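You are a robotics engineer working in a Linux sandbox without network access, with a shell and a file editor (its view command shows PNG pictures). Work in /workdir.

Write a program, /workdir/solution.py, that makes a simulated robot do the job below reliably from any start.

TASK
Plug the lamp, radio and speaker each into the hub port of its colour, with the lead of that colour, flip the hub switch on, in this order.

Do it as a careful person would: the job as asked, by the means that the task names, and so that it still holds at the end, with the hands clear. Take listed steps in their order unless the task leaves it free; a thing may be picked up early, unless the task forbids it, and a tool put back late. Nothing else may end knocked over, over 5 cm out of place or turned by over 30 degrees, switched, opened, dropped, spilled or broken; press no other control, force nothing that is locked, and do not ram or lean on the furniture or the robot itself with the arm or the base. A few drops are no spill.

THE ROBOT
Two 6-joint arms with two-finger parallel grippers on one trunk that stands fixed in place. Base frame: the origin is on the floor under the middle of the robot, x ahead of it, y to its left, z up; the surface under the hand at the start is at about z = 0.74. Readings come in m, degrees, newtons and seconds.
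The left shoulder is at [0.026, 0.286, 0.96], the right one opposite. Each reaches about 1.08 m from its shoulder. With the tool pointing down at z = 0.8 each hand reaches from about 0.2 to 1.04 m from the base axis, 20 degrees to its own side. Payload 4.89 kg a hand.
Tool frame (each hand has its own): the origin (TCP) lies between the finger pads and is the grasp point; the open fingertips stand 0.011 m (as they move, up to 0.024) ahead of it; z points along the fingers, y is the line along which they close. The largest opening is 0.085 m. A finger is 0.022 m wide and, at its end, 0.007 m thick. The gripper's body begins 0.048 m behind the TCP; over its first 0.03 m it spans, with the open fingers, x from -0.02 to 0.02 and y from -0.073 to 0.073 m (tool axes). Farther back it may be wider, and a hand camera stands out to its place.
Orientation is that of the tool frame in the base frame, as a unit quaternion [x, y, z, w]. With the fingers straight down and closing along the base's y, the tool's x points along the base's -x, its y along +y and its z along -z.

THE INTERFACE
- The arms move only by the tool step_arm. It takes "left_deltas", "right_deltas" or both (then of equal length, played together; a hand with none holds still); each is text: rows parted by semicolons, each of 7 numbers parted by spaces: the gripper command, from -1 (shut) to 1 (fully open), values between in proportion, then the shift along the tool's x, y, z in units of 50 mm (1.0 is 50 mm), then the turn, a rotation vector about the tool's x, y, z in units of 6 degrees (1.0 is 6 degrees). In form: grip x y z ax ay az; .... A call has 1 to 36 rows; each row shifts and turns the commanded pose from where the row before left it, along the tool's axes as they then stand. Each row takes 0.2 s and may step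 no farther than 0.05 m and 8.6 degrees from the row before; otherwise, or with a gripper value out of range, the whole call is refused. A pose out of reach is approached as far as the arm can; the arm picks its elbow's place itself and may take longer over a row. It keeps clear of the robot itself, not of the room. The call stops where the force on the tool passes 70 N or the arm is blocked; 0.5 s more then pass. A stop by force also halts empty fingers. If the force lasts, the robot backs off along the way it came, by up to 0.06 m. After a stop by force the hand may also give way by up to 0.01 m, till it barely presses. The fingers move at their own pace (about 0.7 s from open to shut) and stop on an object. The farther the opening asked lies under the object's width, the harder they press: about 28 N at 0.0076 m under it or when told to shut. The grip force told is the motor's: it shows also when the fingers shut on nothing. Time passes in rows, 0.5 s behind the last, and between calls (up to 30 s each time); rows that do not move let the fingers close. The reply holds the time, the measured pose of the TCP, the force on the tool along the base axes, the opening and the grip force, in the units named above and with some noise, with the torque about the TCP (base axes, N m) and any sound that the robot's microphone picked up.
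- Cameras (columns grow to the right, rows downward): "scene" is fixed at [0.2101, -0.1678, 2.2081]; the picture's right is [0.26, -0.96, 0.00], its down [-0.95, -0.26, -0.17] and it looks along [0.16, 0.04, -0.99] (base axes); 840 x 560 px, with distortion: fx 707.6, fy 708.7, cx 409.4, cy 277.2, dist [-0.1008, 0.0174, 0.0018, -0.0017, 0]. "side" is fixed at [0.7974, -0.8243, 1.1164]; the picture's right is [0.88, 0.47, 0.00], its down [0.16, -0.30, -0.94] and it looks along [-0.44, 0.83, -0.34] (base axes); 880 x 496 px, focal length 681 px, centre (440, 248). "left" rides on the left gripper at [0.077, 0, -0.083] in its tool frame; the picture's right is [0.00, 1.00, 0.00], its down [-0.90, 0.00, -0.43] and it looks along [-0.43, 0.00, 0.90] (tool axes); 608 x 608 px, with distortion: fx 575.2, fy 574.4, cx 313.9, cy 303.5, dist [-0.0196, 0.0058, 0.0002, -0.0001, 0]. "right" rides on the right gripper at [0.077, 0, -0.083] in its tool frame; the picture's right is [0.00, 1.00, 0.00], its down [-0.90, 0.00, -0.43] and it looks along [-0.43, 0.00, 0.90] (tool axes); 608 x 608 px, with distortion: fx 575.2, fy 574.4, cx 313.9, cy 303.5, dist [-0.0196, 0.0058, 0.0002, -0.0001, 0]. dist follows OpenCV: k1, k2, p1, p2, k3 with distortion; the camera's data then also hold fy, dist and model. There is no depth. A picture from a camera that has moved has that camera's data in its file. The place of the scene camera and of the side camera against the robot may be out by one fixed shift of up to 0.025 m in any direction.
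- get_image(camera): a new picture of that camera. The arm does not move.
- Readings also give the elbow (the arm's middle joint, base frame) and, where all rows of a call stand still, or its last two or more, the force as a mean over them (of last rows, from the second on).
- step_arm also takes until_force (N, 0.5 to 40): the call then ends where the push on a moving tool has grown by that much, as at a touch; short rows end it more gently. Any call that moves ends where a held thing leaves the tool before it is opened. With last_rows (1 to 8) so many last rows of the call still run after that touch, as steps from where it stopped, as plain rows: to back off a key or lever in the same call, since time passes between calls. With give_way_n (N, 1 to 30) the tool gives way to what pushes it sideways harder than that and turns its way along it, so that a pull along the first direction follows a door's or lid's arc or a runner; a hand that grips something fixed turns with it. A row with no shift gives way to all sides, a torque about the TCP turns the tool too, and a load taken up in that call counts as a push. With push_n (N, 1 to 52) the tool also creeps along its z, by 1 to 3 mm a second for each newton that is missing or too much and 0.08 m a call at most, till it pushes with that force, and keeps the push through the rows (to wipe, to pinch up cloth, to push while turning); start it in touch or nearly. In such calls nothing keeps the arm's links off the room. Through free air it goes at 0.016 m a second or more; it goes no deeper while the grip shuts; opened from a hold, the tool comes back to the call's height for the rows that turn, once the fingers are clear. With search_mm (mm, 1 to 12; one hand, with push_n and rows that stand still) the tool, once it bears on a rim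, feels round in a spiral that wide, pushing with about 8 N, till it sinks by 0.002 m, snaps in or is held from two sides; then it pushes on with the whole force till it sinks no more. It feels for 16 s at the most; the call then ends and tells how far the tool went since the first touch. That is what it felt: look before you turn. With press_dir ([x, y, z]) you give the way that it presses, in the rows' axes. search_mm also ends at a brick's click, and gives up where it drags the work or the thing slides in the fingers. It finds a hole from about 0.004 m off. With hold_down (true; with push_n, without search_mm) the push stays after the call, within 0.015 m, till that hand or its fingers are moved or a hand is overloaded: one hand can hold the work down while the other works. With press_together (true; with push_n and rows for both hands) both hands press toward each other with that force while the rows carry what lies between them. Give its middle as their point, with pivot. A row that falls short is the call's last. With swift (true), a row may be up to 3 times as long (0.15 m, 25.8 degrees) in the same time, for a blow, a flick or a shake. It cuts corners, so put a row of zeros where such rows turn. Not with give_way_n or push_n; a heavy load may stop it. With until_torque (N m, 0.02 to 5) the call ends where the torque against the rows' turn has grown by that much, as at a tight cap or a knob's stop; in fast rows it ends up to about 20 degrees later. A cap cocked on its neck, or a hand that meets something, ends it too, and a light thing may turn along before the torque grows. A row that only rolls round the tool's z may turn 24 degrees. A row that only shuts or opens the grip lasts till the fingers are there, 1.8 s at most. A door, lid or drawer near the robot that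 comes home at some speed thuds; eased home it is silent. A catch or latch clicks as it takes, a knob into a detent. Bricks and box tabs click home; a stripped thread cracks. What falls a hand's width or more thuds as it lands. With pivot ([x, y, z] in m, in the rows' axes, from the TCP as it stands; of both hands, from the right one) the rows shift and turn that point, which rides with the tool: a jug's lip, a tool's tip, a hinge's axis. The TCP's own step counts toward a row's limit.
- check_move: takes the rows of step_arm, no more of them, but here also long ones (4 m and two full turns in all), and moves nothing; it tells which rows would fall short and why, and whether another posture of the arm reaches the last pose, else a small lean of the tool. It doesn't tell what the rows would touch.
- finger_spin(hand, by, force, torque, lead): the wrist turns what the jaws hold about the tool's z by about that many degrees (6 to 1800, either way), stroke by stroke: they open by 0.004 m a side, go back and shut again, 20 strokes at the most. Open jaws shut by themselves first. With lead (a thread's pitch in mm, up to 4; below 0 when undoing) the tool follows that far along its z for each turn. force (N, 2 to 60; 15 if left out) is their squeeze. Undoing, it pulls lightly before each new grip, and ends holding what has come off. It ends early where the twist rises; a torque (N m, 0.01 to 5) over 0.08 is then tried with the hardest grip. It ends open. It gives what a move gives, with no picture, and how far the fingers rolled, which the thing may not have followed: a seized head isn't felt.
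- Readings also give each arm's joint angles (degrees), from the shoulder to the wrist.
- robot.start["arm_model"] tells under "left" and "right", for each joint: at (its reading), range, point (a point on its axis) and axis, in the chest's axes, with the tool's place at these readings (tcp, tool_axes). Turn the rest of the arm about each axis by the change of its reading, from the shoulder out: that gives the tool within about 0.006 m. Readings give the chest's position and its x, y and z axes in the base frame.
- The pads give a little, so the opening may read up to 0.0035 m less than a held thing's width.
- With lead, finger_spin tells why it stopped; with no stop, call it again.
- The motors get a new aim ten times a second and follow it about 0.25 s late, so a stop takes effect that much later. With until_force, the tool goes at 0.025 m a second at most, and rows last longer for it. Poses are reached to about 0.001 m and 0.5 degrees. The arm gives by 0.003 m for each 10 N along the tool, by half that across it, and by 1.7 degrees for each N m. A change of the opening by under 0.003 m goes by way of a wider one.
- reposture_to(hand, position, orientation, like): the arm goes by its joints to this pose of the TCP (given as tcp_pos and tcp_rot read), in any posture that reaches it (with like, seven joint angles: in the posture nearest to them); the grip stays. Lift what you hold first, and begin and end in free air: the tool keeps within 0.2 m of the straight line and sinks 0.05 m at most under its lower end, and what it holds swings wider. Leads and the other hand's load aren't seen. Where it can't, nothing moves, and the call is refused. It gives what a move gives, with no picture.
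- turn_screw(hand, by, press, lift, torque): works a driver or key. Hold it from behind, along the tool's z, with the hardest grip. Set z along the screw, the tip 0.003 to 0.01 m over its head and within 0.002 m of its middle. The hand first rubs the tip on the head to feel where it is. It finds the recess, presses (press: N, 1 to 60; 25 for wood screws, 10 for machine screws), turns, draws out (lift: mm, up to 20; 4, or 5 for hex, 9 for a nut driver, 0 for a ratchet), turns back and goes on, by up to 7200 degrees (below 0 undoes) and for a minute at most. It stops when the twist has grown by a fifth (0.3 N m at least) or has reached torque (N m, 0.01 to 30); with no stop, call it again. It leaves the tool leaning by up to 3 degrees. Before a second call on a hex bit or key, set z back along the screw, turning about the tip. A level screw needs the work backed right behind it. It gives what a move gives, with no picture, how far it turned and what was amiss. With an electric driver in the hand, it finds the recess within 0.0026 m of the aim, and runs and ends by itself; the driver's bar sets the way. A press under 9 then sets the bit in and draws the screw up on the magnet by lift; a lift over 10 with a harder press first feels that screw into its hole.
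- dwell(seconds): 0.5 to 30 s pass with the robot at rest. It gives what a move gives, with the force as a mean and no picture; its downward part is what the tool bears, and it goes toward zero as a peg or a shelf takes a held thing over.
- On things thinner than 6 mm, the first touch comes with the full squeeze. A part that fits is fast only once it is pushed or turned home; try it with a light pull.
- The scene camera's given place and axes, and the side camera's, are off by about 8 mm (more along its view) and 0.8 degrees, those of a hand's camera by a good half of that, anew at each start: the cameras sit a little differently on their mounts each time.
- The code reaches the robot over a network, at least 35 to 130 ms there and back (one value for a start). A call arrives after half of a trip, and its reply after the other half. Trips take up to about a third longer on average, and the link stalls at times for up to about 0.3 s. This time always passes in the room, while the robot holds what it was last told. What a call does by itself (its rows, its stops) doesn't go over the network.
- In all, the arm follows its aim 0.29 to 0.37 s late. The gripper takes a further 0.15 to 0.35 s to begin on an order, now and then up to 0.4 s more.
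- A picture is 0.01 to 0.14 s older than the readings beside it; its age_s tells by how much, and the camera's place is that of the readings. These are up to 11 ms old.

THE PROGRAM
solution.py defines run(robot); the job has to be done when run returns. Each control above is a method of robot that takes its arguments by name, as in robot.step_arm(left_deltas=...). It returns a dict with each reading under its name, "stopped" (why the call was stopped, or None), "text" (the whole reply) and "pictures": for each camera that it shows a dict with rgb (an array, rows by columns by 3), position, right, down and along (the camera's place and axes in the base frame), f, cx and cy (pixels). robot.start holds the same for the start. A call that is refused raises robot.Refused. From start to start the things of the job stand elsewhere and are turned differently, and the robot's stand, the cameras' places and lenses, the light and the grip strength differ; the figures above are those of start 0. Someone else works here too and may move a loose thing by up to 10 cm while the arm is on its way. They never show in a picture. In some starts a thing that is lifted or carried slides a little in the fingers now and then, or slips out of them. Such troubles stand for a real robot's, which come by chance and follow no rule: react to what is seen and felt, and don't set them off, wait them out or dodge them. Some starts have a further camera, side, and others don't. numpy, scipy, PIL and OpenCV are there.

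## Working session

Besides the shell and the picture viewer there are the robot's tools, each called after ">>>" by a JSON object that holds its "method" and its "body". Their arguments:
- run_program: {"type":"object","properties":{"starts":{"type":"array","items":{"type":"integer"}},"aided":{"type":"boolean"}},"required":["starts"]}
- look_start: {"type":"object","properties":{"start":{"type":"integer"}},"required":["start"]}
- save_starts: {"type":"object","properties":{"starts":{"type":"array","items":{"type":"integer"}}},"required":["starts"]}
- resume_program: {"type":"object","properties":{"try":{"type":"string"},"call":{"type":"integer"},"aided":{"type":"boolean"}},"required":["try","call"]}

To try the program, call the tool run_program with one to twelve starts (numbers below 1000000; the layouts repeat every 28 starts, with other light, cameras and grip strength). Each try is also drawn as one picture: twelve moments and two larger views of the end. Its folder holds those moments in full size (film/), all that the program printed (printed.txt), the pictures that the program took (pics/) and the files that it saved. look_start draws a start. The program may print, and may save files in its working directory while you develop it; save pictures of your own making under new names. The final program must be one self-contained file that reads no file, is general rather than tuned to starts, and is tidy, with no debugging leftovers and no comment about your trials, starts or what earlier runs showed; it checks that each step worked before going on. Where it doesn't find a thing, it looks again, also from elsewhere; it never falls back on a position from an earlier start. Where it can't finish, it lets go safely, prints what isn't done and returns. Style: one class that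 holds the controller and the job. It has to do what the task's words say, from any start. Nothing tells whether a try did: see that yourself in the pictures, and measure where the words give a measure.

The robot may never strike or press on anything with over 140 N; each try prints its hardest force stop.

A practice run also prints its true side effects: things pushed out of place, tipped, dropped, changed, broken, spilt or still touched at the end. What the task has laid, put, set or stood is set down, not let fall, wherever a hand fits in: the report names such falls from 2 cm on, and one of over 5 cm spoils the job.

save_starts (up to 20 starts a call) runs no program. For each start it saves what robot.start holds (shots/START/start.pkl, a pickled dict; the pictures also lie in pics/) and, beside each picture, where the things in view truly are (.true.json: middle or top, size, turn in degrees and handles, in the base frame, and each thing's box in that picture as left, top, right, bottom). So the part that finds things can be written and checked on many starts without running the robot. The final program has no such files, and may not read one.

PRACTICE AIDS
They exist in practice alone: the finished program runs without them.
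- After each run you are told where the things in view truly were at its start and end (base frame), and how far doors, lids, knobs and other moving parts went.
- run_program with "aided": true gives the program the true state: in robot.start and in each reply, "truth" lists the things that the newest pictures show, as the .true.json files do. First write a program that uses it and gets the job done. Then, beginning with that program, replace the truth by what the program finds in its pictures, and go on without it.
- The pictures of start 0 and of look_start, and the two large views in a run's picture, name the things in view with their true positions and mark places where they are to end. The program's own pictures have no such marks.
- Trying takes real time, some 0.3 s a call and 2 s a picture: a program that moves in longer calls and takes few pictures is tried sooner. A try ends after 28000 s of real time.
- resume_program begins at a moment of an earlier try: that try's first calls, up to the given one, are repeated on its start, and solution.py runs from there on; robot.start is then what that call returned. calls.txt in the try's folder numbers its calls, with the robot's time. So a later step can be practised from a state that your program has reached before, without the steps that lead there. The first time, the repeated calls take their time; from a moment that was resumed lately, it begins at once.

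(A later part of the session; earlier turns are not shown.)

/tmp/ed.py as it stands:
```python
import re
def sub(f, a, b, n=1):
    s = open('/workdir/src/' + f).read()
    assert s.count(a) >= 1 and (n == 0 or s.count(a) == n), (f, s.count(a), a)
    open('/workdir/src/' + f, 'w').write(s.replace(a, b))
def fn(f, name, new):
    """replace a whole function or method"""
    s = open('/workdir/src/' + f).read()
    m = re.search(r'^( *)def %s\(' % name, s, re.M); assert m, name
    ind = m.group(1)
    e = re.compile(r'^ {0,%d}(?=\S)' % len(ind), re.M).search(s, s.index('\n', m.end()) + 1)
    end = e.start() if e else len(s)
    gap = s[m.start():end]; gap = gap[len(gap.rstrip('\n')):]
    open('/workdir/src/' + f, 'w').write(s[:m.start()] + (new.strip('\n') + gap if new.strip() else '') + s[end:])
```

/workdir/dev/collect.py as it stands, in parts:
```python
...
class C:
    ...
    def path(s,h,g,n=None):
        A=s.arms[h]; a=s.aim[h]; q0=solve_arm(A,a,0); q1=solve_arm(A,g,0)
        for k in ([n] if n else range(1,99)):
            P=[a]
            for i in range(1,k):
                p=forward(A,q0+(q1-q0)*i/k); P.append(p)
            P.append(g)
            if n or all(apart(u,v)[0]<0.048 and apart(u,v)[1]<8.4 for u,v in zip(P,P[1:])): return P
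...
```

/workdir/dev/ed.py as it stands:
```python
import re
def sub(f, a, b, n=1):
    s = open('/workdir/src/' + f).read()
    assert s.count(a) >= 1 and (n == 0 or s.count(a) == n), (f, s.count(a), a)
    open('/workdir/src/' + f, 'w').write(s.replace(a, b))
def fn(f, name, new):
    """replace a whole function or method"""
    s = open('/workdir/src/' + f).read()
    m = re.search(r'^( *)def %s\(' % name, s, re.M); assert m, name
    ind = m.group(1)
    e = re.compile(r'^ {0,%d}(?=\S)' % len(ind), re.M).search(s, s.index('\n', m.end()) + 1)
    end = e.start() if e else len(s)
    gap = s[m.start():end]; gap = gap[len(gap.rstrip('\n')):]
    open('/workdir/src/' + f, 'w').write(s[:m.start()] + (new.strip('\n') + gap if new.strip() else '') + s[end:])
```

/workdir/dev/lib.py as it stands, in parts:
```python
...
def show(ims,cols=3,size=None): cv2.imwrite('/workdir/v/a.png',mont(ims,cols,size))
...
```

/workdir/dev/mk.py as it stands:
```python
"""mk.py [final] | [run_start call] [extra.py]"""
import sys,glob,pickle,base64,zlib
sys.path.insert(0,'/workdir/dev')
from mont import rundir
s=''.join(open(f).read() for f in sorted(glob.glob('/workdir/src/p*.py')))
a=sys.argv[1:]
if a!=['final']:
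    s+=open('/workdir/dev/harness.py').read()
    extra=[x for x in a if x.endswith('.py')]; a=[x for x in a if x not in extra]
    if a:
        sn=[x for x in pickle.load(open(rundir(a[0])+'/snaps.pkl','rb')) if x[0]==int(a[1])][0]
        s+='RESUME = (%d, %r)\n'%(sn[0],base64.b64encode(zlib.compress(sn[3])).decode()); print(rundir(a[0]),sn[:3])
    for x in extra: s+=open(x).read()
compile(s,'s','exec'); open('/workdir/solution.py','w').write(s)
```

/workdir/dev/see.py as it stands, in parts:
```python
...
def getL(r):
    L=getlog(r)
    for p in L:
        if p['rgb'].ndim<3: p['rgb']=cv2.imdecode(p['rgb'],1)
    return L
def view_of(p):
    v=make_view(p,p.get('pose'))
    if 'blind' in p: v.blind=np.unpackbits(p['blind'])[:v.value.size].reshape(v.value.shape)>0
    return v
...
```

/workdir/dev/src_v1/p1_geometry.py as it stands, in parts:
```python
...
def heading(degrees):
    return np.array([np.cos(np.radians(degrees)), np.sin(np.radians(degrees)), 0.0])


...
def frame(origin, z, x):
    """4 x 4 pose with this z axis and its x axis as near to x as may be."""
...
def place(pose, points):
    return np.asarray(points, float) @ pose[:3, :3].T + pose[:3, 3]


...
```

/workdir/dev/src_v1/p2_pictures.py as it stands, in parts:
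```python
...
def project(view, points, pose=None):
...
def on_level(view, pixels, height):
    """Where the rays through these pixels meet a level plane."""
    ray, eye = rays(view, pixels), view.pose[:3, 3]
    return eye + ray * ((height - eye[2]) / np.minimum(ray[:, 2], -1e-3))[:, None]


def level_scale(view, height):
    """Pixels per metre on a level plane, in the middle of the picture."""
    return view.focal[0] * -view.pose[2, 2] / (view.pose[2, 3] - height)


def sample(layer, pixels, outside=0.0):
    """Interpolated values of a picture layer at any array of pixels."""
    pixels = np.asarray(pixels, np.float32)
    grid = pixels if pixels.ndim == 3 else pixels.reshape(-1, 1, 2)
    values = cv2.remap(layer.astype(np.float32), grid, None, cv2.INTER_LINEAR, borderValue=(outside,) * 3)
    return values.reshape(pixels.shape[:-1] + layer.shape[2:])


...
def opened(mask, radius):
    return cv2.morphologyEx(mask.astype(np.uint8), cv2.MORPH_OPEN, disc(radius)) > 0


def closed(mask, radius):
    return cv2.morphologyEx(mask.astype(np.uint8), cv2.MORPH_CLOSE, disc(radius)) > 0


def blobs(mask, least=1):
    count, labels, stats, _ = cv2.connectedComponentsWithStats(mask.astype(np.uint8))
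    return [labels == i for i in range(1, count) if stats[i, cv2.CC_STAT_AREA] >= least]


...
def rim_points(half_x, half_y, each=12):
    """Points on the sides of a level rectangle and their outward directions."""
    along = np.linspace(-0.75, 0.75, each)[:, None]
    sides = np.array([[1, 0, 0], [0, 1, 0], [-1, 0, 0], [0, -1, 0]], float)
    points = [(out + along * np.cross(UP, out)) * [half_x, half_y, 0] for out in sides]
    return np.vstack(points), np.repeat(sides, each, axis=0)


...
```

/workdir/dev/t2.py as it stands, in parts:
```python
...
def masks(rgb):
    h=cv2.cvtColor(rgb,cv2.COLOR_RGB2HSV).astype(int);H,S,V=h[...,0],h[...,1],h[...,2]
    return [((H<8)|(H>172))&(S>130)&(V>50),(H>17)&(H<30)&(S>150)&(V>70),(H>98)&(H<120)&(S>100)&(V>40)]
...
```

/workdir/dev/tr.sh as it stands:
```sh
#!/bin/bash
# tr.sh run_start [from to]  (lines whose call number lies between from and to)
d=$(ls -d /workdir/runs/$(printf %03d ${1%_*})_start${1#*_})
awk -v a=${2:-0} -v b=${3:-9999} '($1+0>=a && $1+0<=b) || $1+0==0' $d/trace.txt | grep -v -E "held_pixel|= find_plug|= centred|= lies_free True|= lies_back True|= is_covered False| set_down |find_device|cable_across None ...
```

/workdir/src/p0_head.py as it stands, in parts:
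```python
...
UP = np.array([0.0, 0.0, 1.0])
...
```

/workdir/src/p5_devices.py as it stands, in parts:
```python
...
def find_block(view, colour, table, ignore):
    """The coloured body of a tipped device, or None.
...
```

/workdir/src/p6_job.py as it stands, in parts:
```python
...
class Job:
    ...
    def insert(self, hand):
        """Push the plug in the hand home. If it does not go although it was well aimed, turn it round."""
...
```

```bash
cd /workdir && cat > /tmp/e.py <<'E'
import sys; sys.path.insert(0,'dev')
from ed import *
fn('src/p5_devices.py','find_block','''def find_block(view, colour, table, ignore):
    """The coloured body of a tipped device, or None.

    In a picture from straight above, `top` is the way that its dark cap faces, or None if that does not show.
    """
    height = table + 0.047
    scale = level_scale(view, height)
    bodies = blobs(opened(binary_fill_holes(closed(view.masks[colour], 0.002 * scale)), 0.011 * scale))
    if not bodies:
        return None
    hull = cv2.convexHull(np.argwhere(max(bodies, key=np.sum))[:, ::-1].astype(np.int32))[:, 0]
    face = cv2.fillConvexPoly(np.zeros(view.value.shape, np.uint8), hull, 1) > 0
    middle, size, turned = cv2.minAreaRect(on_level(view, hull, height)[:, :2].astype(np.float32))
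    pose = frame(np.array([*middle, height]), UP, heading(turned + 90 * (size[0] > size[1])))
    rim, outward = rim_points(min(size) / 2 + 0.004, max(size) / 2 + 0.004)
    beside = np.median(sample(np.where(ignore, 1, view.value), project(view, place(pose, rim)), 1.0).reshape(4, -1), 1)
    feet = blobs(face & ~view.masks[colour], 35e-6 * scale ** 2)
    painted, top = np.mean(view.masks[colour][face]), None
    if painted > 0.75 and len(feet) >= 3:
        top = -UP
    elif painted > 0.3 and beside.min() < min(0.5, 0.8 * np.median(beside)):
        top = pose[:3, :3] @ outward.reshape(4, -1, 3)[np.argmin(beside), 0]
    middle = np.array([*middle, table + 0.025]) + (0 if top is None else 0.005 * top * [1, 1, 0])
    return SimpleNamespace(middle=middle, top=top, lengthwise=pose[:3, 1], size=size)
''')
E
python3 /tmp/e.py && python3 dev/mk.py && cat > dev/t25.py <<'E'
from see import *
for r,i in (('26_54',15),('26_53',16),('26_53',24),('26_53',27),('26_54',18)):
    v=view_of(getL(r)[i]); 
    for c in ('yellow','blue'): print(r,i,c,find_block(v,c,0.74,v.blind))
E
cd dev && python3 t25.py; head -20 lib.py; cat harness.py
```

```text
26_54 15 (0.04299049824476242, 0.05790194869041443) [-0.0103 -0.0006  0.2491]
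0.001 [0.38 0.44 0.28 0.72]
0.002 [0.41 0.47 0.29 0.75]
0.003 [0.42 0.47 0.3  0.75]
0.004 [0.43 0.45 0.3  0.77]
0.005 [0.45 0.47 0.3  0.78]
0.006 [0.49 0.51 0.31 0.8 ]
dark in hull mm2 11.26076797690276 [4, 3, 1, 2]
26_53 16 (0.05815231800079346, 0.04454829916357994) [-0.0115  0.0102  0.2456]
0.001 [0.69 0.65 0.48 0.41]
0.002 [0.67 0.65 0.49 0.43]
0.003 [0.69 0.66 0.51 0.44]
0.004 [0.7  0.67 0.52 0.44]
0.005 [0.74 0.68 0.54 0.46]
0.006 [0.76 0.69 0.56 0.48]
dark in hull mm2 233.4811633146302 [57, 58, 58, 1, 59]
26_53 24 (0.05827277526259422, 0.04698420315980911) [ 0.0006 -0.0114  0.2468]
0.001 [0.32 0.76 0.52 0.47]
0.002 [0.33 0.78 0.37 0.48]
0.003 [0.34 0.81 0.55 0.49]
0.004 [0.34 0.82 0.62 0.51]
0.005 [0.35 0.84 0.66 0.53]
0.006 [0.34 0.85 0.68 0.55]
dark in hull mm2 48.06803390365781 [20, 20]
import glob,pickle,json,sys,time
for f in sorted(glob.glob('/workdir/src/p*.py')): exec(compile(open(f).read(),f,'exec'))
from mont import mont,getlog,rundir
def load(s): return pickle.load(open(f'/workdir/shots/{s}/start.pkl','rb'))
def truth(s): return {t['name']:t for t in json.load(open(f'/workdir/shots/{s}/pics/000_scene.true.json'))['things']}
def show(ims,cols=3,size=None): cv2.imwrite('/workdir/v/a.png',mont(ims,cols,size))
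def bgr(v): return np.ascontiguousarray(np.clip(v.image[...,::-1]*120,0,255).astype(np.uint8))
np.set_printoptions(suppress=True,linewidth=170,precision=4)


# ================================================================ development harness
import pickle, time, base64, traceback, zlib
RESUME = None
STOP_AFTER = None
LOG, LINES, SNAPS, STACK, FITS = [], [], [], [], []
STATE = ('mounts', 'opening', 'table', 'hub', 'devices', 'seated', 'held', 'overturned', 'arms', 'strayed')
T0 = time.time()
class Wrap:
    def __init__(s, r): s.r = r; s.start = r.start; s.n = 0; s.Refused = r.Refused; s.t = 0; s.truth = {}; s.last = r.start
    def __getattr__(s, name):
        def f(**k):
            s.n += 1
            o = getattr(s.r, name)(**k)
            s.t = o.get('time', s.t)
            if name == 'get_image':
                p = dict(o['pictures'][k['camera']]); p['cam'] = k['camera']; p['tag'] = STACK[-1] if STACK else ''
                p['read'] = {a: b for a, b in s.last.items() if a not in ('pictures', 'text')}; p['fits'] = []; p['call'] = s.n
                p['rgb'] = cv2.imencode('.png', p['rgb'])[1]
                p['truth'] = {t['name']: t for t in o.get('truth', [])}
                LOG.append(p)
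                if len(LOG) % 8 == 0: pickle.dump(LOG, open('log.pkl', 'wb'))
            else:
                s.last = o
                extra = [l for l in o['text'].splitlines() if 'heard' in l]
                opts = {a: b for a, b in k.items() if 'deltas' not in a and a != 'press_dir'}
                if o.get('stopped') or extra or 'push_n' in opts:
                    say('!', *opts.values(), (o.get('stopped') or '').replace('stopped in row', '').replace('; the commanded pose is now the measured one', '').replace('it sank and bears again, or is held from two sides', 'sank'), *extra, *[l.split(':')[1] for l in o['text'].splitlines() if 'first touch' in l], *[np.round(o[h + '_contact_force']).tolist() for h in HANDS if h + '_deltas' in k])
            return o
        return f
def say(*a):
    LINES.append('%3d %5.1f p%-2d ' % (W.n, W.t, len(LOG)) + ' ' * len(STACK) + ' '.join(str(x) for x in a))
    with open('trace.txt', 'a') as f: f.write(LINES[-1] + '\n')
    if W.t > LIMIT[0]: LIMIT[0] = 1e9; raise KeyboardInterrupt
LIMIT = [900]
def short(x):
    if isinstance(x, np.ndarray) and x.shape == (4, 4):
        return '<%.1f %.1f %.1f z%.0f/%.1f x%.0f>' % (*x[:3, 3] * 1e3, bearing(x[:3, 2]), np.degrees(np.arcsin(np.clip(x[2, 2], -1, 1))), bearing(x[:3, 0]))
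    if isinstance(x, np.ndarray): return str(np.round(x, 3).tolist()) if x.size < 7 else 'arr'
    if isinstance(x, (list, tuple)): return '[' + ' '.join(short(i) for i in x[:4]) + ']'
    if isinstance(x, SimpleNamespace): return 'view' if hasattr(x, 'image') else short(list(vars(x).values()))
    if isinstance(x, float): return '%.4f' % x
    return str(x)
def traced(name, fn):
    def f(self, *a, **k):
        if name in SNAP_AT:
            SNAPS.append((W.n, name, short(a), pickle.dumps({s: getattr(self, s) for s in STATE if hasattr(self, s)})))
            pickle.dump(SNAPS, open('snaps.pkl', 'wb'))
        if name not in QUIET: say(name, *[short(x) for x in a])
        STACK.append(name)
        try: o = fn(self, *a, **k)
        except RuntimeError as e:
            STACK.pop()
            if not getattr(e, 'said', 0): say('X', name, e); e.said = 1
            raise
        STACK.pop()
        if name in QUIET or o is not None: say('=', name, short(o), *([short(h.pose) for h in self.held.values()] if name == 'measure_held' else []))
        if STOP_AFTER and STOP_AFTER(name, a): raise KeyboardInterrupt
        return o
    return f
SNAP_AT = ('switch_on', 'attempt', 'check_plugs', 'sort_leads', 'relay')
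QUIET = ('is_covered', 'lies_free', 'lies_back', 'centred', 'cable_across', 'is_home', 'sees_socket', 'find_plug', 'plug_in_view', 'clear_grip', 'held_pixel', 'measure_held')
SKIP = ('tool joints width reaches socket solids lift_needed bulk play way move follow travel settle feel grip parked bring look viewpoint '
        'turns_freely table_spots solid_mask has_room quarter_turns holding false_alarm look_down search course loose_ends laying_pose is_handy ways_to_spots ways_along_lanes holds stretched relay_plans covered_length try_to lead_pixels push look_at overviews overview note_devices front_grip body_grip look_at_held over_socket run __init__ meeting_pose surface port_mask fixed_colour hub_mask cable_in_view other_end undone on_ground clutter own_pixels room_round laying_way lead_grips hands_for facings pickers connect let_go inspect pinch find_hub').split()
for _n, _f in list(vars(Job).items()):
    if callable(_f) and _n not in SKIP and not _n.startswith('_'): setattr(Job, _n, traced(_n, _f))
_look = Job.look
def _look2(self, *a, **k):
    v = _look(self, *a, **k); v.log = LOG[-1]; v.log['pose'] = v.pose; v.log['blind'] = np.packbits(v.blind); return v
Job.look = _look2
_match = plug_match
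def plug_match(view, colour, kind, pose):
    m = _match(view, colour, kind, pose)
    if hasattr(view, 'log'): view.log['fits'].append((colour, kind, pose, m))
    return m
_fc = fit_cameras
def fit_cameras(*a):
    o = _fc(*a); say('calib', short(o[0]), '%.2f' % o[2], len(a[0])); return o
_grip = Job.grip
def _grip2(self, hand, opening):
    _grip(self, hand, opening)
    if opening == 0: say('shut', hand, '%.1f' % (self.width(hand) * 1e3), self.now[hand + '_finger_force'], short(self.tool(hand)))
Job.grip = _grip2
def run(robot):
    global W
    W = Wrap(robot)
    try:
        if RESUME:
            job = Job.__new__(Job); job.robot = W; job.scenes = {}; job.current = set(); job.strayed = set(); job.switched = False; W.n = RESUME[0]; job.now = robot.start if 'left_tcp_pos' in robot.start else W.dwell(seconds=0.5)
            vars(job).update(pickle.loads(zlib.decompress(base64.b64decode(RESUME[1]))))
            DEV(job)
        else:
            DEV(Job(W))
    except KeyboardInterrupt: pass
    except Exception as e:
        LINES.append('' if isinstance(e, RuntimeError) else traceback.format_exc(limit=-3)); print('ended by', repr(e))
    finally:
        say('real %.0f s' % (time.time() - T0))
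        open('trace.txt', 'w').write('\n'.join(LINES) + '\n')
        pickle.dump(LOG, open('log.pkl', 'wb')); pickle.dump(SNAPS, open('snaps.pkl', 'wb'))
_lah = Job.look_at_held
def _lah2(self, hand, hands):
    views = _lah(self, hand, hands); h = self.held[hand]; pose = self.tool(hand) @ h.pose
    for v in views: v.log['prior'] = (h.colour, h.kind, pose, hand)
    t = views[-1].log['truth'].get(f'{h.colour} lead usb-{h.kind.lower()} plug')
    if t:
        c = place(pose, (0, 0, PLUGS[h.kind].shell[2] - t['size'][2] / 2))
        say('truth', np.round(pose[:3, :3].T @ (t['centre'] - c) * 1e3, 1), 'tilt %.0f' % (t['tilt'] - 90 - np.degrees(np.arcsin(pose[2, 2]))))
    return views
Job.look_at_held = _lah2
def DEV(job):
    if job.hub is not None: job.calibrate = lambda: None
    job.run()
_slot = slot_colour
def slot_colour(*a):
    o = _slot(*a)
    if o == o: say('slot %.2f' % o)
    return o
_settle = Job.settle
def _settle2(self, hand, goal, within=0.0005):
    _settle(self, hand, goal, within); d, t = apart(self.tool(hand), goal)
    if d > within or t > 0.6: say('unsettled', hand, np.round(place(inverse(goal), self.tool(hand)[:3, 3]) * 1e3, 1), '%.1f' % t, np.round(self.now[hand + '_contact_force']))
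Job.settle = _settle2
_sd = Job.set_down
def _sd2(self, hand):
    h = self.held[hand]; w = self.laying_way(hand, h, self.tool(hand))[1]
    if w: say('lay', h.kind, '%.3f' % h.trail, '%.3f' % getattr(h, 'cost', 0), np.round(place(inverse(self.hub), w[-1][:3, 3])[:2], 3))
    _sd(self, hand)
Job.set_down = _sd2Traceback (most recent call last):
  File "/tmp/e.py", line 3, in <module>
    fn('src/p5_devices.py','find_block','''def find_block(view, colour, table, ignore):
    ~~^^^^^^^^^^^^^^^^^^^^^^^^^^^^^^^^^^^^^^^^^^^^^^^^^^^^^^^^^^^^^^^^^^^^^^^^^^^^^^^^^
        """The coloured body of a tipped device, or None.
        ^^^^^^^^^^^^^^^^^^^^^^^^^^^^^^^^^^^^^^^^^^^^^^^^^
    ...<21 lines>...
        return SimpleNamespace(middle=middle, top=top, lengthwise=pose[:3, 1], size=size)
        ^^^^^^^^^^^^^^^^^^^^^^^^^^^^^^^^^^^^^^^^^^^^^^^^^^^^^^^^^^^^^^^^^^^^^^^^^^^^^^^^^
    ''')
    ^^^^
  File "/workdir/dev/ed.py", line 8, in fn
    s = open('/workdir/src/' + f).read()
        ~~~~^^^^^^^^^^^^^^^^^^^^^
FileNotFoundError: [Errno 2] No such file or directory: '/workdir/src/src/p5_devices.py'
```

```bash
cd /workdir && sed -i "s#'src/p5_devices.py'#'p5_devices.py'#" /tmp/e.py && python3 /tmp/e.py && python3 dev/mk.py && cat > dev/t25.py <<'E'
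from see import *
for r,i in (('26_54',15),('26_53',16),('26_53',24),('26_53',27),('26_54',18)):
    v=view_of(getL(r)[i]); 
    for c in ('yellow','blue'):
        b=find_block(v,c,0.74,v.blind); print(r,i,c,b and (b.top,np.round(b.size,3)))
E
cd dev && python3 t25.py; tail -3 ../src/p5_devices.py
```

```text
26_54 15 yellow (array([-0.9992, -0.0395,  0.    ]), array([0.043, 0.058]))
26_54 15 blue None
26_53 16 yellow (array([-0., -0., -1.]), array([0.058, 0.045]))
26_53 16 blue None
26_53 24 yellow (array([-0.9834,  0.1812,  0.    ]), array([0.058, 0.047]))
26_53 24 blue None
26_53 27 yellow None
26_53 27 blue None
26_54 18 yellow None
26_54 18 blue None
    return SimpleNamespace(middle=middle, top=top, lengthwise=pose[:3, 1], size=size)
```

>>> {"method": "run_program", "body": {"starts": [41,82,29,30], "aided": true}}

```text
start 41: the program ran to its end; ended at 907 s after 444 calls; force stops 0; side effects: ch blue a is still touched; ch blue is still touched; picture: runs/027_start41/film.png
truly, at the start (base frame, m): short red lead middle [0.628, -0.037, 0.743]; red lead usb-a plug middle [0.59, 0.151, 0.744], turned -168.0 degrees; red lead usb-c plug middle [0.705, -0.209, 0.743], turned 28.0 degrees; short yellow lead middle [0.686, -0.003, 0.742]; yellow lead usb-a plug middle [0.741, 0.184, 0.744], turned 163.0 degrees; yellow lead usb-c plug middle [0.625, -0.186, 0.743], turned -19.0 degrees; short blue lead middle [0.481, -0.021, 0.742]; blue lead usb-a plug middle [0.434, 0.169, 0.744], turned -166.0 degrees; blue lead usb-c plug middle [0.526, -0.207, 0.743], turned 14.0 degrees; hub switch middle [0.645, 0.04, 0.772], turned to -12.0 degrees (shut -12.0, open 12.0); red lamp middle [0.634, 0.269, 0.77], turned -98.0 degrees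; green cell middle [0.558, -0.31, 0.761], turned 90.0 degrees; green cell middle [0.513, -0.31, 0.761], turned -90.0 degrees; green cell middle [0.603, -0.31, 0.761], turned 90.0 degrees; green cell middle [0.648, -0.31, 0.761], turned -90.0 degrees; cell rest middle [0.58, -0.31, 0.75], turned -90.0 degrees
truly, at the end (base frame, m): short red lead middle [0.62, 0.209, 0.787]; red lead usb-a plug middle [0.645, 0.16, 0.777], turned -90.0 degrees; red lead usb-c plug middle [0.637, 0.27, 0.809], turned -97.0 degrees; short yellow lead middle [0.711, 0.057, 0.787]; yellow lead usb-a plug middle [0.645, 0.12, 0.777], turned -90.0 degrees; yellow lead usb-c plug middle [0.754, 0.032, 0.799], turned 118.0 degrees; short blue lead middle [0.568, 0.04, 0.774]; blue lead usb-a plug middle [0.645, 0.074, 0.821], turned -90.0 degrees; blue lead usb-c plug middle [0.415, -0.041, 0.746], turned -52.0 degrees; hub switch middle [0.645, 0.04, 0.772], turned to -12.0 degrees (shut -12.0, open 12.0); yellow radio middle [0.751, 0.03, 0.766], turned -63.0 degrees; blue speaker middle [0.724, -0.098, 0.769], turned -97.0 degrees; red lamp middle [0.633, 0.268, 0.77], turned -97.0 degrees; green cell middle [0.648, -0.31, 0.761], turned -90.0 degrees; green cell middle [0.603, -0.31, 0.761], turned 90.0 degrees; cell rest middle [0.58, -0.31, 0.75], turned -90.0 degrees
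truly, parts that move: hub switch turns from -12 (shut) to 12 (open) degrees: -12 at the start, -12 to -12 on the way, -12 at the end
red USB-C plug: the plug did not go in
blue USB-A plug: the plug has slid too far in the fingers
blue USB-A plug: the second hand did not shut on the plug's body

start 82: the program ran to its end; ended at 571 s after 335 calls; force stops 0; side effects: none; picture: runs/027_start82/film.png
truly, at the start (base frame, m): short red lead middle [0.667, -0.042, 0.742]; red lead usb-a plug middle [0.641, 0.152, 0.744], turned -172.0 degrees; red lead usb-c plug middle [0.693, -0.233, 0.743], turned 8.0 degrees; short yellow lead middle [0.622, 0.054, 0.742]; yellow lead usb-a plug middle [0.607, 0.249, 0.744], turned -176.0 degrees; yellow lead usb-c plug middle [0.637, -0.138, 0.743], turned 4.0 degrees; short blue lead middle [0.512, 0.039, 0.742]; blue lead usb-a plug middle [0.497, 0.234, 0.744], turned -176.0 degrees; blue lead usb-c plug middle [0.526, -0.153, 0.743], turned 4.0 degrees; hub switch middle [0.695, 0.04, 0.772], turned to -12.0 degrees (shut -12.0, open 12.0); red lamp middle [0.759, 0.2, 0.77], turned -117.0 degrees; yellow radio middle [0.645, -0.042, 0.764], turned -88.0 degrees; green cell middle [0.563, -0.31, 0.761], turned -90.0 degrees; green cell middle [0.608, -0.31, 0.761], turned 90.0 degrees; green cell middle [0.653, -0.31, 0.761], turned 90.0 degrees; cell rest middle [0.63, -0.31, 0.75], turned -90.0 degrees
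truly, at the end (base frame, m): short red lead middle [0.686, 0.159, 0.781]; red lead usb-a plug middle [0.695, 0.16, 0.777], turned -91.0 degrees; red lead usb-c plug middle [0.762, 0.199, 0.808], turned 65.0 degrees; short yellow lead middle [0.627, 0.114, 0.783]; yellow lead usb-a plug middle [0.695, 0.12, 0.777], turned -90.0 degrees; yellow lead usb-c plug middle [0.62, 0.135, 0.8], turned -102.0 degrees; short blue lead middle [0.73, -0.025, 0.787]; blue lead usb-a plug middle [0.695, 0.08, 0.777], turned -90.0 degrees; blue lead usb-c plug middle [0.772, -0.093, 0.805], turned -107.0 degrees; hub switch middle [0.695, 0.04, 0.772], turned to 12.0 degrees (shut -12.0, open 12.0); battery case middle [0.595, -0.52, 0.751], turned -90.0 degrees; green cell middle [0.563, -0.31, 0.761], turned -90.0 degrees; green cell middle [0.608, -0.31, 0.761], turned 90.0 degrees; cell rest middle [0.63, -0.31, 0.75], turned -90.0 degrees; green cell middle [0.653, -0.31, 0.761], turned 90.0 degrees; orange case lid middle [0.72, -0.52, 0.748], turned -90.0 degrees
truly, parts that move: hub switch turns from -12 (shut) to 12 (open) degrees: -12 at the start, -12 to 12 on the way, 12 at the end

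start 29: the program ran to its end; ended at 619 s after 334 calls; force stops 0; side effects: none; picture: runs/027_start29/film.png
truly, at the start (base frame, m): short red lead middle [0.496, -0.051, 0.742]; red lead usb-a plug middle [0.535, 0.14, 0.744], turned 168.0 degrees; red lead usb-c plug middle [0.458, -0.24, 0.743], turned -11.0 degrees; short yellow lead middle [0.573, -0.129, 0.742]; yellow lead usb-a plug middle [0.565, 0.067, 0.744], turned -177.0 degrees; yellow lead usb-c plug middle [0.582, -0.321, 0.743], turned 3.0 degrees; short blue lead middle [0.459, -0.115, 0.742]; blue lead usb-a plug middle [0.474, 0.08, 0.744], turned 176.0 degrees; blue lead usb-c plug middle [0.444, -0.307, 0.743], turned -3.0 degrees; hub switch middle [0.645, -0.11, 0.772], turned to -12.0 degrees (shut -12.0, open 12.0); green cell middle [0.648, -0.46, 0.761], turned -90.0 degrees; green cell middle [0.603, -0.46, 0.761], turned 90.0 degrees; green cell middle [0.558, -0.46, 0.761], turned 90.0 degrees; cell rest middle [0.58, -0.46, 0.75], turned -90.0 degrees; green cell middle [0.513, -0.46, 0.761], turned -90.0 degrees; red lamp middle [0.712, 0.015, 0.77], turned -106.0 degrees
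truly, at the end (base frame, m): short red lead middle [0.659, -0.002, 0.796]; red lead usb-a plug middle [0.645, 0.01, 0.777], turned -91.0 degrees; red lead usb-c plug middle [0.714, 0.014, 0.807], turned -106.0 degrees; short yellow lead middle [0.715, -0.086, 0.786]; yellow lead usb-a plug middle [0.645, -0.03, 0.777], turned -90.0 degrees; yellow lead usb-c plug middle [0.778, -0.084, 0.8], turned 120.0 degrees; short blue lead middle [0.666, -0.189, 0.783]; blue lead usb-a plug middle [0.645, -0.07, 0.777], turned -91.0 degrees; blue lead usb-c plug middle [0.666, -0.292, 0.806], turned -67.0 degrees; hub switch middle [0.645, -0.11, 0.772], turned to 12.0 degrees (shut -12.0, open 12.0); green cell middle [0.513, -0.46, 0.761], turned -90.0 degrees; green cell middle [0.558, -0.46, 0.761], turned 90.0 degrees; green cell middle [0.603, -0.46, 0.761], turned 90.0 degrees; cell rest middle [0.58, -0.46, 0.75], turned -90.0 degrees; green cell middle [0.648, -0.46, 0.761], turned -90.0 degrees; battery case middle [0.545, -0.67, 0.751], turned -90.0 degrees
truly, parts that move: hub switch turns from -12 (shut) to 12 (open) degrees: -12 at the start, -12 to 12 on the way, 12 at the end

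start 30: the program ran to its end; ended at 907 s after 412 calls; force stops 0; side effects: ch blue a is still touched; picture: runs/027_start30/film.png
truly, at the start (base frame, m): short red lead middle [0.685, -0.071, 0.743]; red lead usb-a plug middle [0.711, 0.117, 0.744], turned 170.0 degrees; red lead usb-c plug middle [0.601, -0.23, 0.744], turned -41.0 degrees; short yellow lead middle [0.656, -0.074, 0.742]; yellow lead usb-a plug middle [0.638, 0.121, 0.744], turned -174.0 degrees; yellow lead usb-c plug middle [0.675, -0.265, 0.743], turned 5.0 degrees; short blue lead middle [0.594, -0.099, 0.742]; blue lead usb-a plug middle [0.603, 0.096, 0.744], turned 177.0 degrees; blue lead usb-c plug middle [0.585, -0.291, 0.743], turned -2.0 degrees; hub switch middle [0.745, -0.11, 0.772], turned to -12.0 degrees (shut -12.0, open 12.0); green cell middle [0.613, -0.46, 0.761], turned -90.0 degrees; green cell middle [0.658, -0.46, 0.761], turned 90.0 degrees; green cell middle [0.703, -0.46, 0.761], turned 90.0 degrees; cell rest middle [0.68, -0.46, 0.75], turned -90.0 degrees; green cell middle [0.748, -0.46, 0.761], turned -90.0 degrees; blue speaker middle [0.769, -0.308, 0.769], turned -127.0 degrees
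truly, at the end (base frame, m): short red lead middle [0.776, 0.032, 0.795]; red lead usb-a plug middle [0.745, 0.01, 0.777], turned -90.0 degrees; red lead usb-c plug middle [0.846, 0.035, 0.808], turned 123.0 degrees; short yellow lead middle [0.731, -0.139, 0.785]; yellow lead usb-a plug middle [0.745, -0.03, 0.777], turned -90.0 degrees; yellow lead usb-c plug middle [0.752, -0.217, 0.799], turned -78.0 degrees; short blue lead middle [0.469, -0.111, 0.742]; blue lead usb-a plug middle [0.47, 0.083, 0.745], turned -179.0 degrees; blue lead usb-c plug middle [0.469, -0.303, 0.743], turned -1.0 degrees; hub switch middle [0.745, -0.11, 0.772], turned to -12.0 degrees (shut -12.0, open 12.0); green cell middle [0.613, -0.46, 0.761], turned -90.0 degrees; green cell middle [0.658, -0.46, 0.761], turned 90.0 degrees; red lamp middle [0.844, 0.033, 0.77], turned -57.0 degrees; cell rest middle [0.68, -0.46, 0.75], turned -90.0 degrees; green cell middle [0.703, -0.46, 0.761], turned 90.0 degrees; yellow radio middle [0.75, -0.218, 0.766], turned -78.0 degrees
truly, parts that move: hub switch turns from -12 (shut) to 12 (open) degrees: -12 at the start, -12 to -12 on the way, -12 at the end
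red USB-C plug: the plug did not go in
red USB-C plug: the plug has slid too far in the fingers
```

```bash
cd /workdir; X='piv|plug_in_view|lies_free|lies_back| lay ' dev/tr.sh 27_41 20 500 | cut -c1-120
```

```text
 22 41.4 p10 sort_leads
 27 50.8 p12 relay blue
 37 74.4 p13 shut left 15.5
 50 108.7 p16 relay yellow
 57 120.6 p17 unsettled left [-0.6 0.1 ] 0.5 [-1. -0. 1.]
 59 123.8 p17 shut left 15.5
 70 154.1 p19 attempt red A
 73 163.4 p20 pick left
 80 172.6 p21 unsettled left [-0.3 -0.3 0.8] 0.1 [ 0. 0. -0.]
 82 175.3 p21 shut left 12.0
 87 182.9 p23 truth [-0.2 0. 0.2] tilt -0
 90 187.6 p23 shut right 15.7
 95 194.2 p25 truth [ 0.1 -0.9 ] tilt 0
 96 198.6 p25 aim right -1
 98 200.8 p26 truth [0.2 0.2 0.3] tilt 3
101 207.4 p26 ! 3 20 sank heard: snap [0.0, 0.0, -0.0067] [1.0, 1.0, 2.0]
104 212.3 p26 attempt red C
108 219.4 p28 pick right
116 230.5 p29 shut right 12.2
121 238.0 p31 truth [0.3 0.1 0. ] tilt 1
124 245.8 p31 shut left 11.8
129 252.2 p33 truth [-1. 0. 0.9] tilt -1
130 259.6 p33 aim left 1
132 262.0 p34 truth [-2.2 0.1 -0.7] tilt 11
136 283.2 p34 ! 3 20 [0.0002, 0.0003, -0.0025] [-1.0, -1.0, 7.0]
137 285.2 p34 ! 20 [1.0, -1.0, 19.0]
138 287.1 p34 ! 20 [3.0, -0.0, 20.0]
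139 289.1 p34 ! 20 [2.0, -1.0, 18.0]
140 291.1 p34 ! 20 [6.0, -2.0, 20.0]
141 293.0 p34 ! 20 [4.0, -0.0, 19.0]
146 300.4 p36 truth [-0.7 -0.1 -4.3] tilt -1
147 307.6 p36 aim left 1
149 310.0 p37 truth [-3.6 -0.3 -6.9] tilt 38
149 310.0 p37 = sees_socket False
149 310.0 p37 = cable_across [-0.242, 0.97, -0.0]
149 310.0 p37 sweep left 1 [-0.242, 0.97, -0.0]
152 316.1 p38 truth [-3.2 0.6 -6.4] tilt 39
152 316.1 p38 = sees_socket False
152 316.1 p38 aim left 1
153 316.1 p39 truth [-3.3 -0.4 -6.4] tilt 39
153 316.1 p39 = sees_socket False
153 316.1 p39 recover
163 335.6 p39 attempt red C
169 345.3 p42 pick right
178 356.8 p43 shut right 6.1
183 364.2 p45 truth [-0.1 4.8 0. ] tilt -36
189 376.1 p45 shut left 5.7
194 382.7 p47 truth [-0.3 -0.5 2.3] tilt 13
195 390.0 p47 aim left 1
197 393.9 p48 truth [ 0. 0.6 -0.4] tilt 21
197 393.9 p48 = sees_socket False
197 393.9 p48 = cable_across [-0.991, 0.134, 0.0]
197 393.9 p48 sweep left 1 [-0.991, 0.134, 0.0]
200 399.8 p49 truth [ 0.5 1.4 -0.5] tilt 21
200 399.8 p49 = sees_socket False
200 399.8 p49 = cable_across [0.991, -0.135, -0.0]
200 399.8 p49 sweep left 1 [0.991, -0.135, -0.0]
203 405.7 p50 truth [-0.2 1. -1.1] tilt 21
203 405.7 p50 = cable_across [-0.991, 0.135, 0.0]
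207 410.2 p50 unsettled left [0.5 0.9 0.2] 0.1 [-0. -1. -0.]
208 428.0 p50 ! 3 20 [-0.001, 0.0013, -0.0034] [-0.0, -1.0, 7.0]
209 430.0 p50 ! 20 heard: snap [-3.0, 2.0, 21.0]
213 436.4 p51 sort_leads
218 445.7 p53 attempt yellow A
220 451.3 p54 pick left
227 461.0 p55 shut left 11.8
232 468.6 p57 truth [ 0.5 0.5 -0.7] tilt 2
235 474.3 p57 shut right 15.7
240 480.6 p59 truth [0.6 0.1 1.2] tilt -0
241 488.3 p59 aim right -1
243 490.5 p60 truth [0.5 0.1 0.1] tilt 3
247 497.4 p60 ! 3 20 sank heard: snap [0.0001, -0.0001, -0.0107] [-0.0, 1.0, 1.0]
250 502.3 p60 attempt yellow C
254 508.5 p62 pick right
263 519.8 p63 shut right 8.4
268 527.1 p65 truth [0.6 0.4] tilt -0
272 533.7 p65 shut left 11.0
277 540.4 p67 truth [-1.3 -0.3 1. ] tilt 0
278 544.5 p67 aim left 1
280 549.6 p68 truth [ 0.4 -0.3 -0.4] tilt 1
283 563.3 p68 ! 3 20 sank heard: snap [0.0, 0.0006, -0.007] [-0.0, -0.0, 2.0]
287 568.7 p69 sort_leads
292 579.5 p71 attempt blue A
294 583.9 p72 pick left
300 592.4 p73 ! 4 touch [-1.0, 0.0, -0.0]
301 593.9 p73 shut left 12.0
306 601.3 p75 truth [ 0.7 -0.3 -1. ] tilt -8
311 608.1 p75 shut right 15.7
316 614.7 p77 truth [0.7 0.3 0.9] tilt 1
317 622.6 p77 aim right -1
319 625.0 p78 truth [-0.6 0.4 1.3] tilt 20
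324 640.7 p78 ! 3 20 sank [0.0049, 0.0022, -0.0059] [0.0, 1.0, 2.0]
325 642.6 p78 ! 20 [-1.0, 0.0, 19.0]
326 644.6 p78 ! 20 [2.0, -1.0, 22.0]
327 646.6 p78 ! 20 [3.0, 1.0, 15.0]
328 648.5 p78 ! 20 [7.0, -0.0, 22.0]
329 650.5 p78 ! 20 [4.0, -1.0, 19.0]
334 658.1 p80 truth [-0.8 0.2 -3.9] tilt -1
335 665.2 p80 recover
344 691.6 p80 attempt blue A
348 697.4 p82 pick left
356 708.0 p83 shut left 12.4
361 715.8 p85 truth [ 0.9 -0.2 -0.5] tilt -7
366 725.9 p85 shut right 17.2
368 728.8 p85 recover
373 749.0 p85 ! 3 touch [0.0, -1.0, 1.0]
378 758.9 p85 relay blue
390 779.7 p88 shut left 8.1
394 796.7 p88 ! 3 touch [-1.0, 0.0, 1.0]
396 799.9 p88 attempt blue A
400 807.2 p90 pick left
407 816.5 p91 shut left 7.5
412 823.9 p93 truth [-0.1 1.7 -0.8] tilt -9
417 833.0 p93 unsettled right [ 0.8 -0.4 -0. ] 0.2 [ 0. -0. -0.]
418 834.7 p93 shut right 7.8
423 841.3 p95 truth [-0.2 0.9 -1.6] tilt 1
424 849.4 p95 aim right -1
426 853.1 p96 truth [-0. 0.7 -0.8] tilt 9
429 865.1 p96 ! 3 20 sank [-0.0005, 0.0034, -0.0006] [-1.0, 1.0, 2.0]
434 874.1 p98 truth [-0.5 1.1 -1.4] tilt 1
435 882.7 p98 aim right 1
437 886.5 p99 truth [-0.3 0.7 -1. ] tilt 10
441 894.5 p101 truth [ 0. 1.4 -1.9] tilt 1
444 906.6 p102 truth [ 0.6 3.6 -3.8] tilt 18
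444 906.6 p102 real 1902 s
```

```bash
cd /workdir && for r in 022_start4 022_start19 022_start3 022_start13 027_start82 027_start29 027_start30 027_start41; do echo $r $(grep -A2 " aim [a-z]" runs/$r/trace.txt | grep -v "= aim" | grep truth | sed 's/.*tilt//'); done; X='piv|plug_in_view|lies_free|lies_back| lay |pick|sort_le' dev/tr.sh 27_30 20 500 | cut -c1-120
```

```text
022_start4 1 -0 1 2 1 4
022_start19 3 2 2 2 1 -0
022_start3 3 2 6 1 2 5
022_start13 1 0 1 8 13 9 22 26
027_start82 -0 4 -0 1 1 1
027_start29 2 1 2 6 1 2 2 3
027_start30 2 2 17 27 2 21 -0 3
027_start41 3 11 38 39 21 3 1 20 9 10
 26 45.7 p12 relay blue
 32 69.2 p13 shut right 15.2
 43 99.0 p15 relay red
 50 121.7 p16 shut right 15.5
 54 139.2 p16 ! 3 touch [-0.0, 0.0, 1.0]
 62 156.7 p18 relay yellow
 69 174.6 p19 shut right 15.8
 73 191.9 p19 ! 3 touch [-0.0, -1.0, 0.0]
 81 207.6 p21 attempt red A
 90 224.1 p23 shut left 12.1
 95 231.4 p25 truth [ 0.7 -0.3 -1.8] tilt -5
 98 236.4 p25 shut right 15.7
103 243.0 p27 truth [-0.4 -0.6 0.6] tilt -1
104 247.4 p27 aim right -1
106 249.6 p28 truth [-0.3 -0.4 0.8] tilt 2
109 256.0 p28 ! 3 20 sank heard: snap [-0.0003, -0.0001, -0.0064] [-0.0, -1.0, 1.0]
112 260.9 p28 attempt red C
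122 276.7 p31 shut right 8.5
127 283.9 p33 truth [-0.3 0.3 -0.4] tilt 0
130 289.6 p33 shut left 11.0
135 296.1 p35 truth [-0.3 0.3 0.6] tilt 0
136 303.0 p35 aim left 1
138 308.0 p36 truth [-0.1 0.1 -1.2] tilt 2
142 317.1 p38 truth [-0.3 0.6 -0.4] tilt -0
145 329.6 p39 truth [ 0.2 -0.2 -0.2] tilt 2
149 338.8 p41 truth [-0.6 0.2 -0.6] tilt -0
152 352.1 p42 truth [-0.1 -0.4 -6.7] tilt 18
152 352.1 p42 = sees_socket False
152 352.1 p42 = cable_across [-0.867, -0.498, 0.0]
152 352.1 p42 sweep left 1 [-0.867, -0.498, 0.0]
155 358.0 p43 truth [ 0.2 -0.2 -6.6] tilt 18
157 377.6 p43 ! 3 20 [-0.002, 0.0027, -0.0004] [-0.0, -0.0, 8.0]
158 379.5 p43 ! 20 [-2.0, -0.0, 20.0]
159 381.5 p43 ! 20 [-3.0, -2.0, 22.0]
160 383.4 p43 ! 20 [-3.0, -2.0, 16.0]
161 385.4 p43 ! 20 [-4.0, -1.0, 20.0]
162 387.4 p43 ! 20 [-5.0, -3.0, 17.0]
167 397.7 p45 truth [ 1.2 -0. -9.4] tilt 4
168 405.2 p45 aim left -1
170 407.9 p46 truth [11. 0.2 -8.5] tilt 17
172 427.6 p46 ! 3 20 [0.001, 0.0039, -0.0002] [-2.0, 0.0, 9.0]
173 429.6 p46 ! 20 [-2.0, -1.0, 22.0]
174 431.5 p46 ! 20 [1.0, -0.0, 21.0]
175 433.5 p46 ! 20 [-1.0, 0.0, 21.0]
176 435.4 p46 ! 20 [3.0, 2.0, 22.0]
177 437.4 p46 ! 20 [0.0, -1.0, 20.0]
182 445.0 p48 truth [10.5 -0.7 -9.1] tilt 8
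183 452.4 p48 aim left -1
185 455.0 p49 truth [ 14.4 0.2 -14.2] tilt 27
187 475.1 p49 ! 3 20 [0.0009, -0.0015, 0.0] [0.0, 2.0, 7.0]
188 477.0 p49 ! 20 [-3.0, 2.0, 19.0]
189 479.0 p49 ! 20 [-1.0, 4.0, 20.0]
190 480.9 p49 ! 20 [-1.0, 2.0, 19.0]
191 482.9 p49 ! 20 [-3.0, 3.0, 21.0]
192 484.8 p49 ! 20 [-2.0, 3.0, 19.0]
197 492.4 p51 truth [ 14.4 0.1 -16.1] tilt 18
198 499.1 p51 recover
207 515.7 p51 attempt red C
213 526.2 p54 relay red
220 536.5 p55 shut right 6.2
226 546.0 p55 attempt red C
240 568.2 p59 shut right 6.0
245 575.5 p61 truth [ 0. -3.2 -0.4] tilt 6
248 584.4 p61 shut left 6.0
253 591.0 p63 truth [-0.5 -3. -0.8] tilt 0
254 598.7 p63 aim left -1
256 601.5 p64 truth [-0. 0.2 -0.3] tilt 2
260 608.3 p66 truth [ 0.3 -0.5 0.2] tilt -1
263 618.2 p67 truth [0.3 0.2 0.1] tilt 2
267 624.9 p69 truth [-0. -0.6 -0. ] tilt -1
270 634.5 p70 truth [ 0.1 -0.1 -0.5] tilt 2
274 641.1 p72 truth [ 0. -0.4 -0.5] tilt -0
277 650.4 p73 truth [0.5 0.5 1.9] tilt -0
281 656.9 p75 truth [-0. 0.8 2.4] tilt -0
282 664.7 p75 X aim the plug has slid too far in the fingers
282 664.7 p75 recover
286 671.4 p75 ! 3 touch [0.0, -1.0, 2.0]
291 682.4 p75 attempt red C
301 698.7 p78 shut right 8.5
306 706.1 p80 truth [ 1.7 -0.1 -0.6] tilt -15
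309 711.7 p80 shut left 11.4
314 718.3 p82 truth [-0.2 -0.3 1.1] tilt 1
315 725.6 p82 aim left -1
317 728.0 p83 truth [1.1 0.3 0.6] tilt 21
321 732.6 p83 unsettled left [1.1 0.3 0.5] 0.4 [-1. 0. 0.]
322 750.4 p83 ! 3 20 [0.0001, 0.001, -0.0026] [-2.0, -5.0, 8.0]
323 752.3 p83 ! 20 heard: snap [-5.0, -2.0, 21.0]
332 766.6 p86 attempt yellow A
340 780.0 p88 shut left 12.1
345 787.2 p90 truth [-4.5 0.2 0.6] tilt 10
348 792.2 p90 shut right 15.4
353 798.8 p92 truth [-0. -0.5 1. ] tilt -0
354 803.0 p92 aim right -1
356 805.8 p93 truth [ 0. 0.4 -0.4] tilt -0
359 812.3 p93 ! 3 20 sank heard: snap [-0.0002, 0.0004, -0.0064] [0.0, -0.0, 2.0]
362 817.2 p93 attempt yellow C
374 839.0 p96 shut left 8.5
379 848.9 p98 truth [-0.7 -0. 0.6] tilt 3
382 854.5 p98 shut right 10.8
387 861.1 p100 truth [-0.9 0.2 -0. ] tilt 1
388 865.3 p100 aim right -1
390 868.1 p101 truth [ 0.4 -0.3 1.4] tilt 3
394 872.6 p101 unsettled right [-0.7 0.2 -0.4] 0.4 [ 0. 0. -0.]
395 876.9 p101 ! 3 20 sank heard: snap [-0.0009, -0.0003, -0.0056] [-1.0, 0.0, 2.0]
404 892.3 p104 attempt blue A
412 906.7 p106 shut left 11.8
412 906.7 p106 real 1959 s
```

```bash
cd /workdir && python3 dev/see.py 27_30:33:45 4 400
```

```text
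(no output)
```

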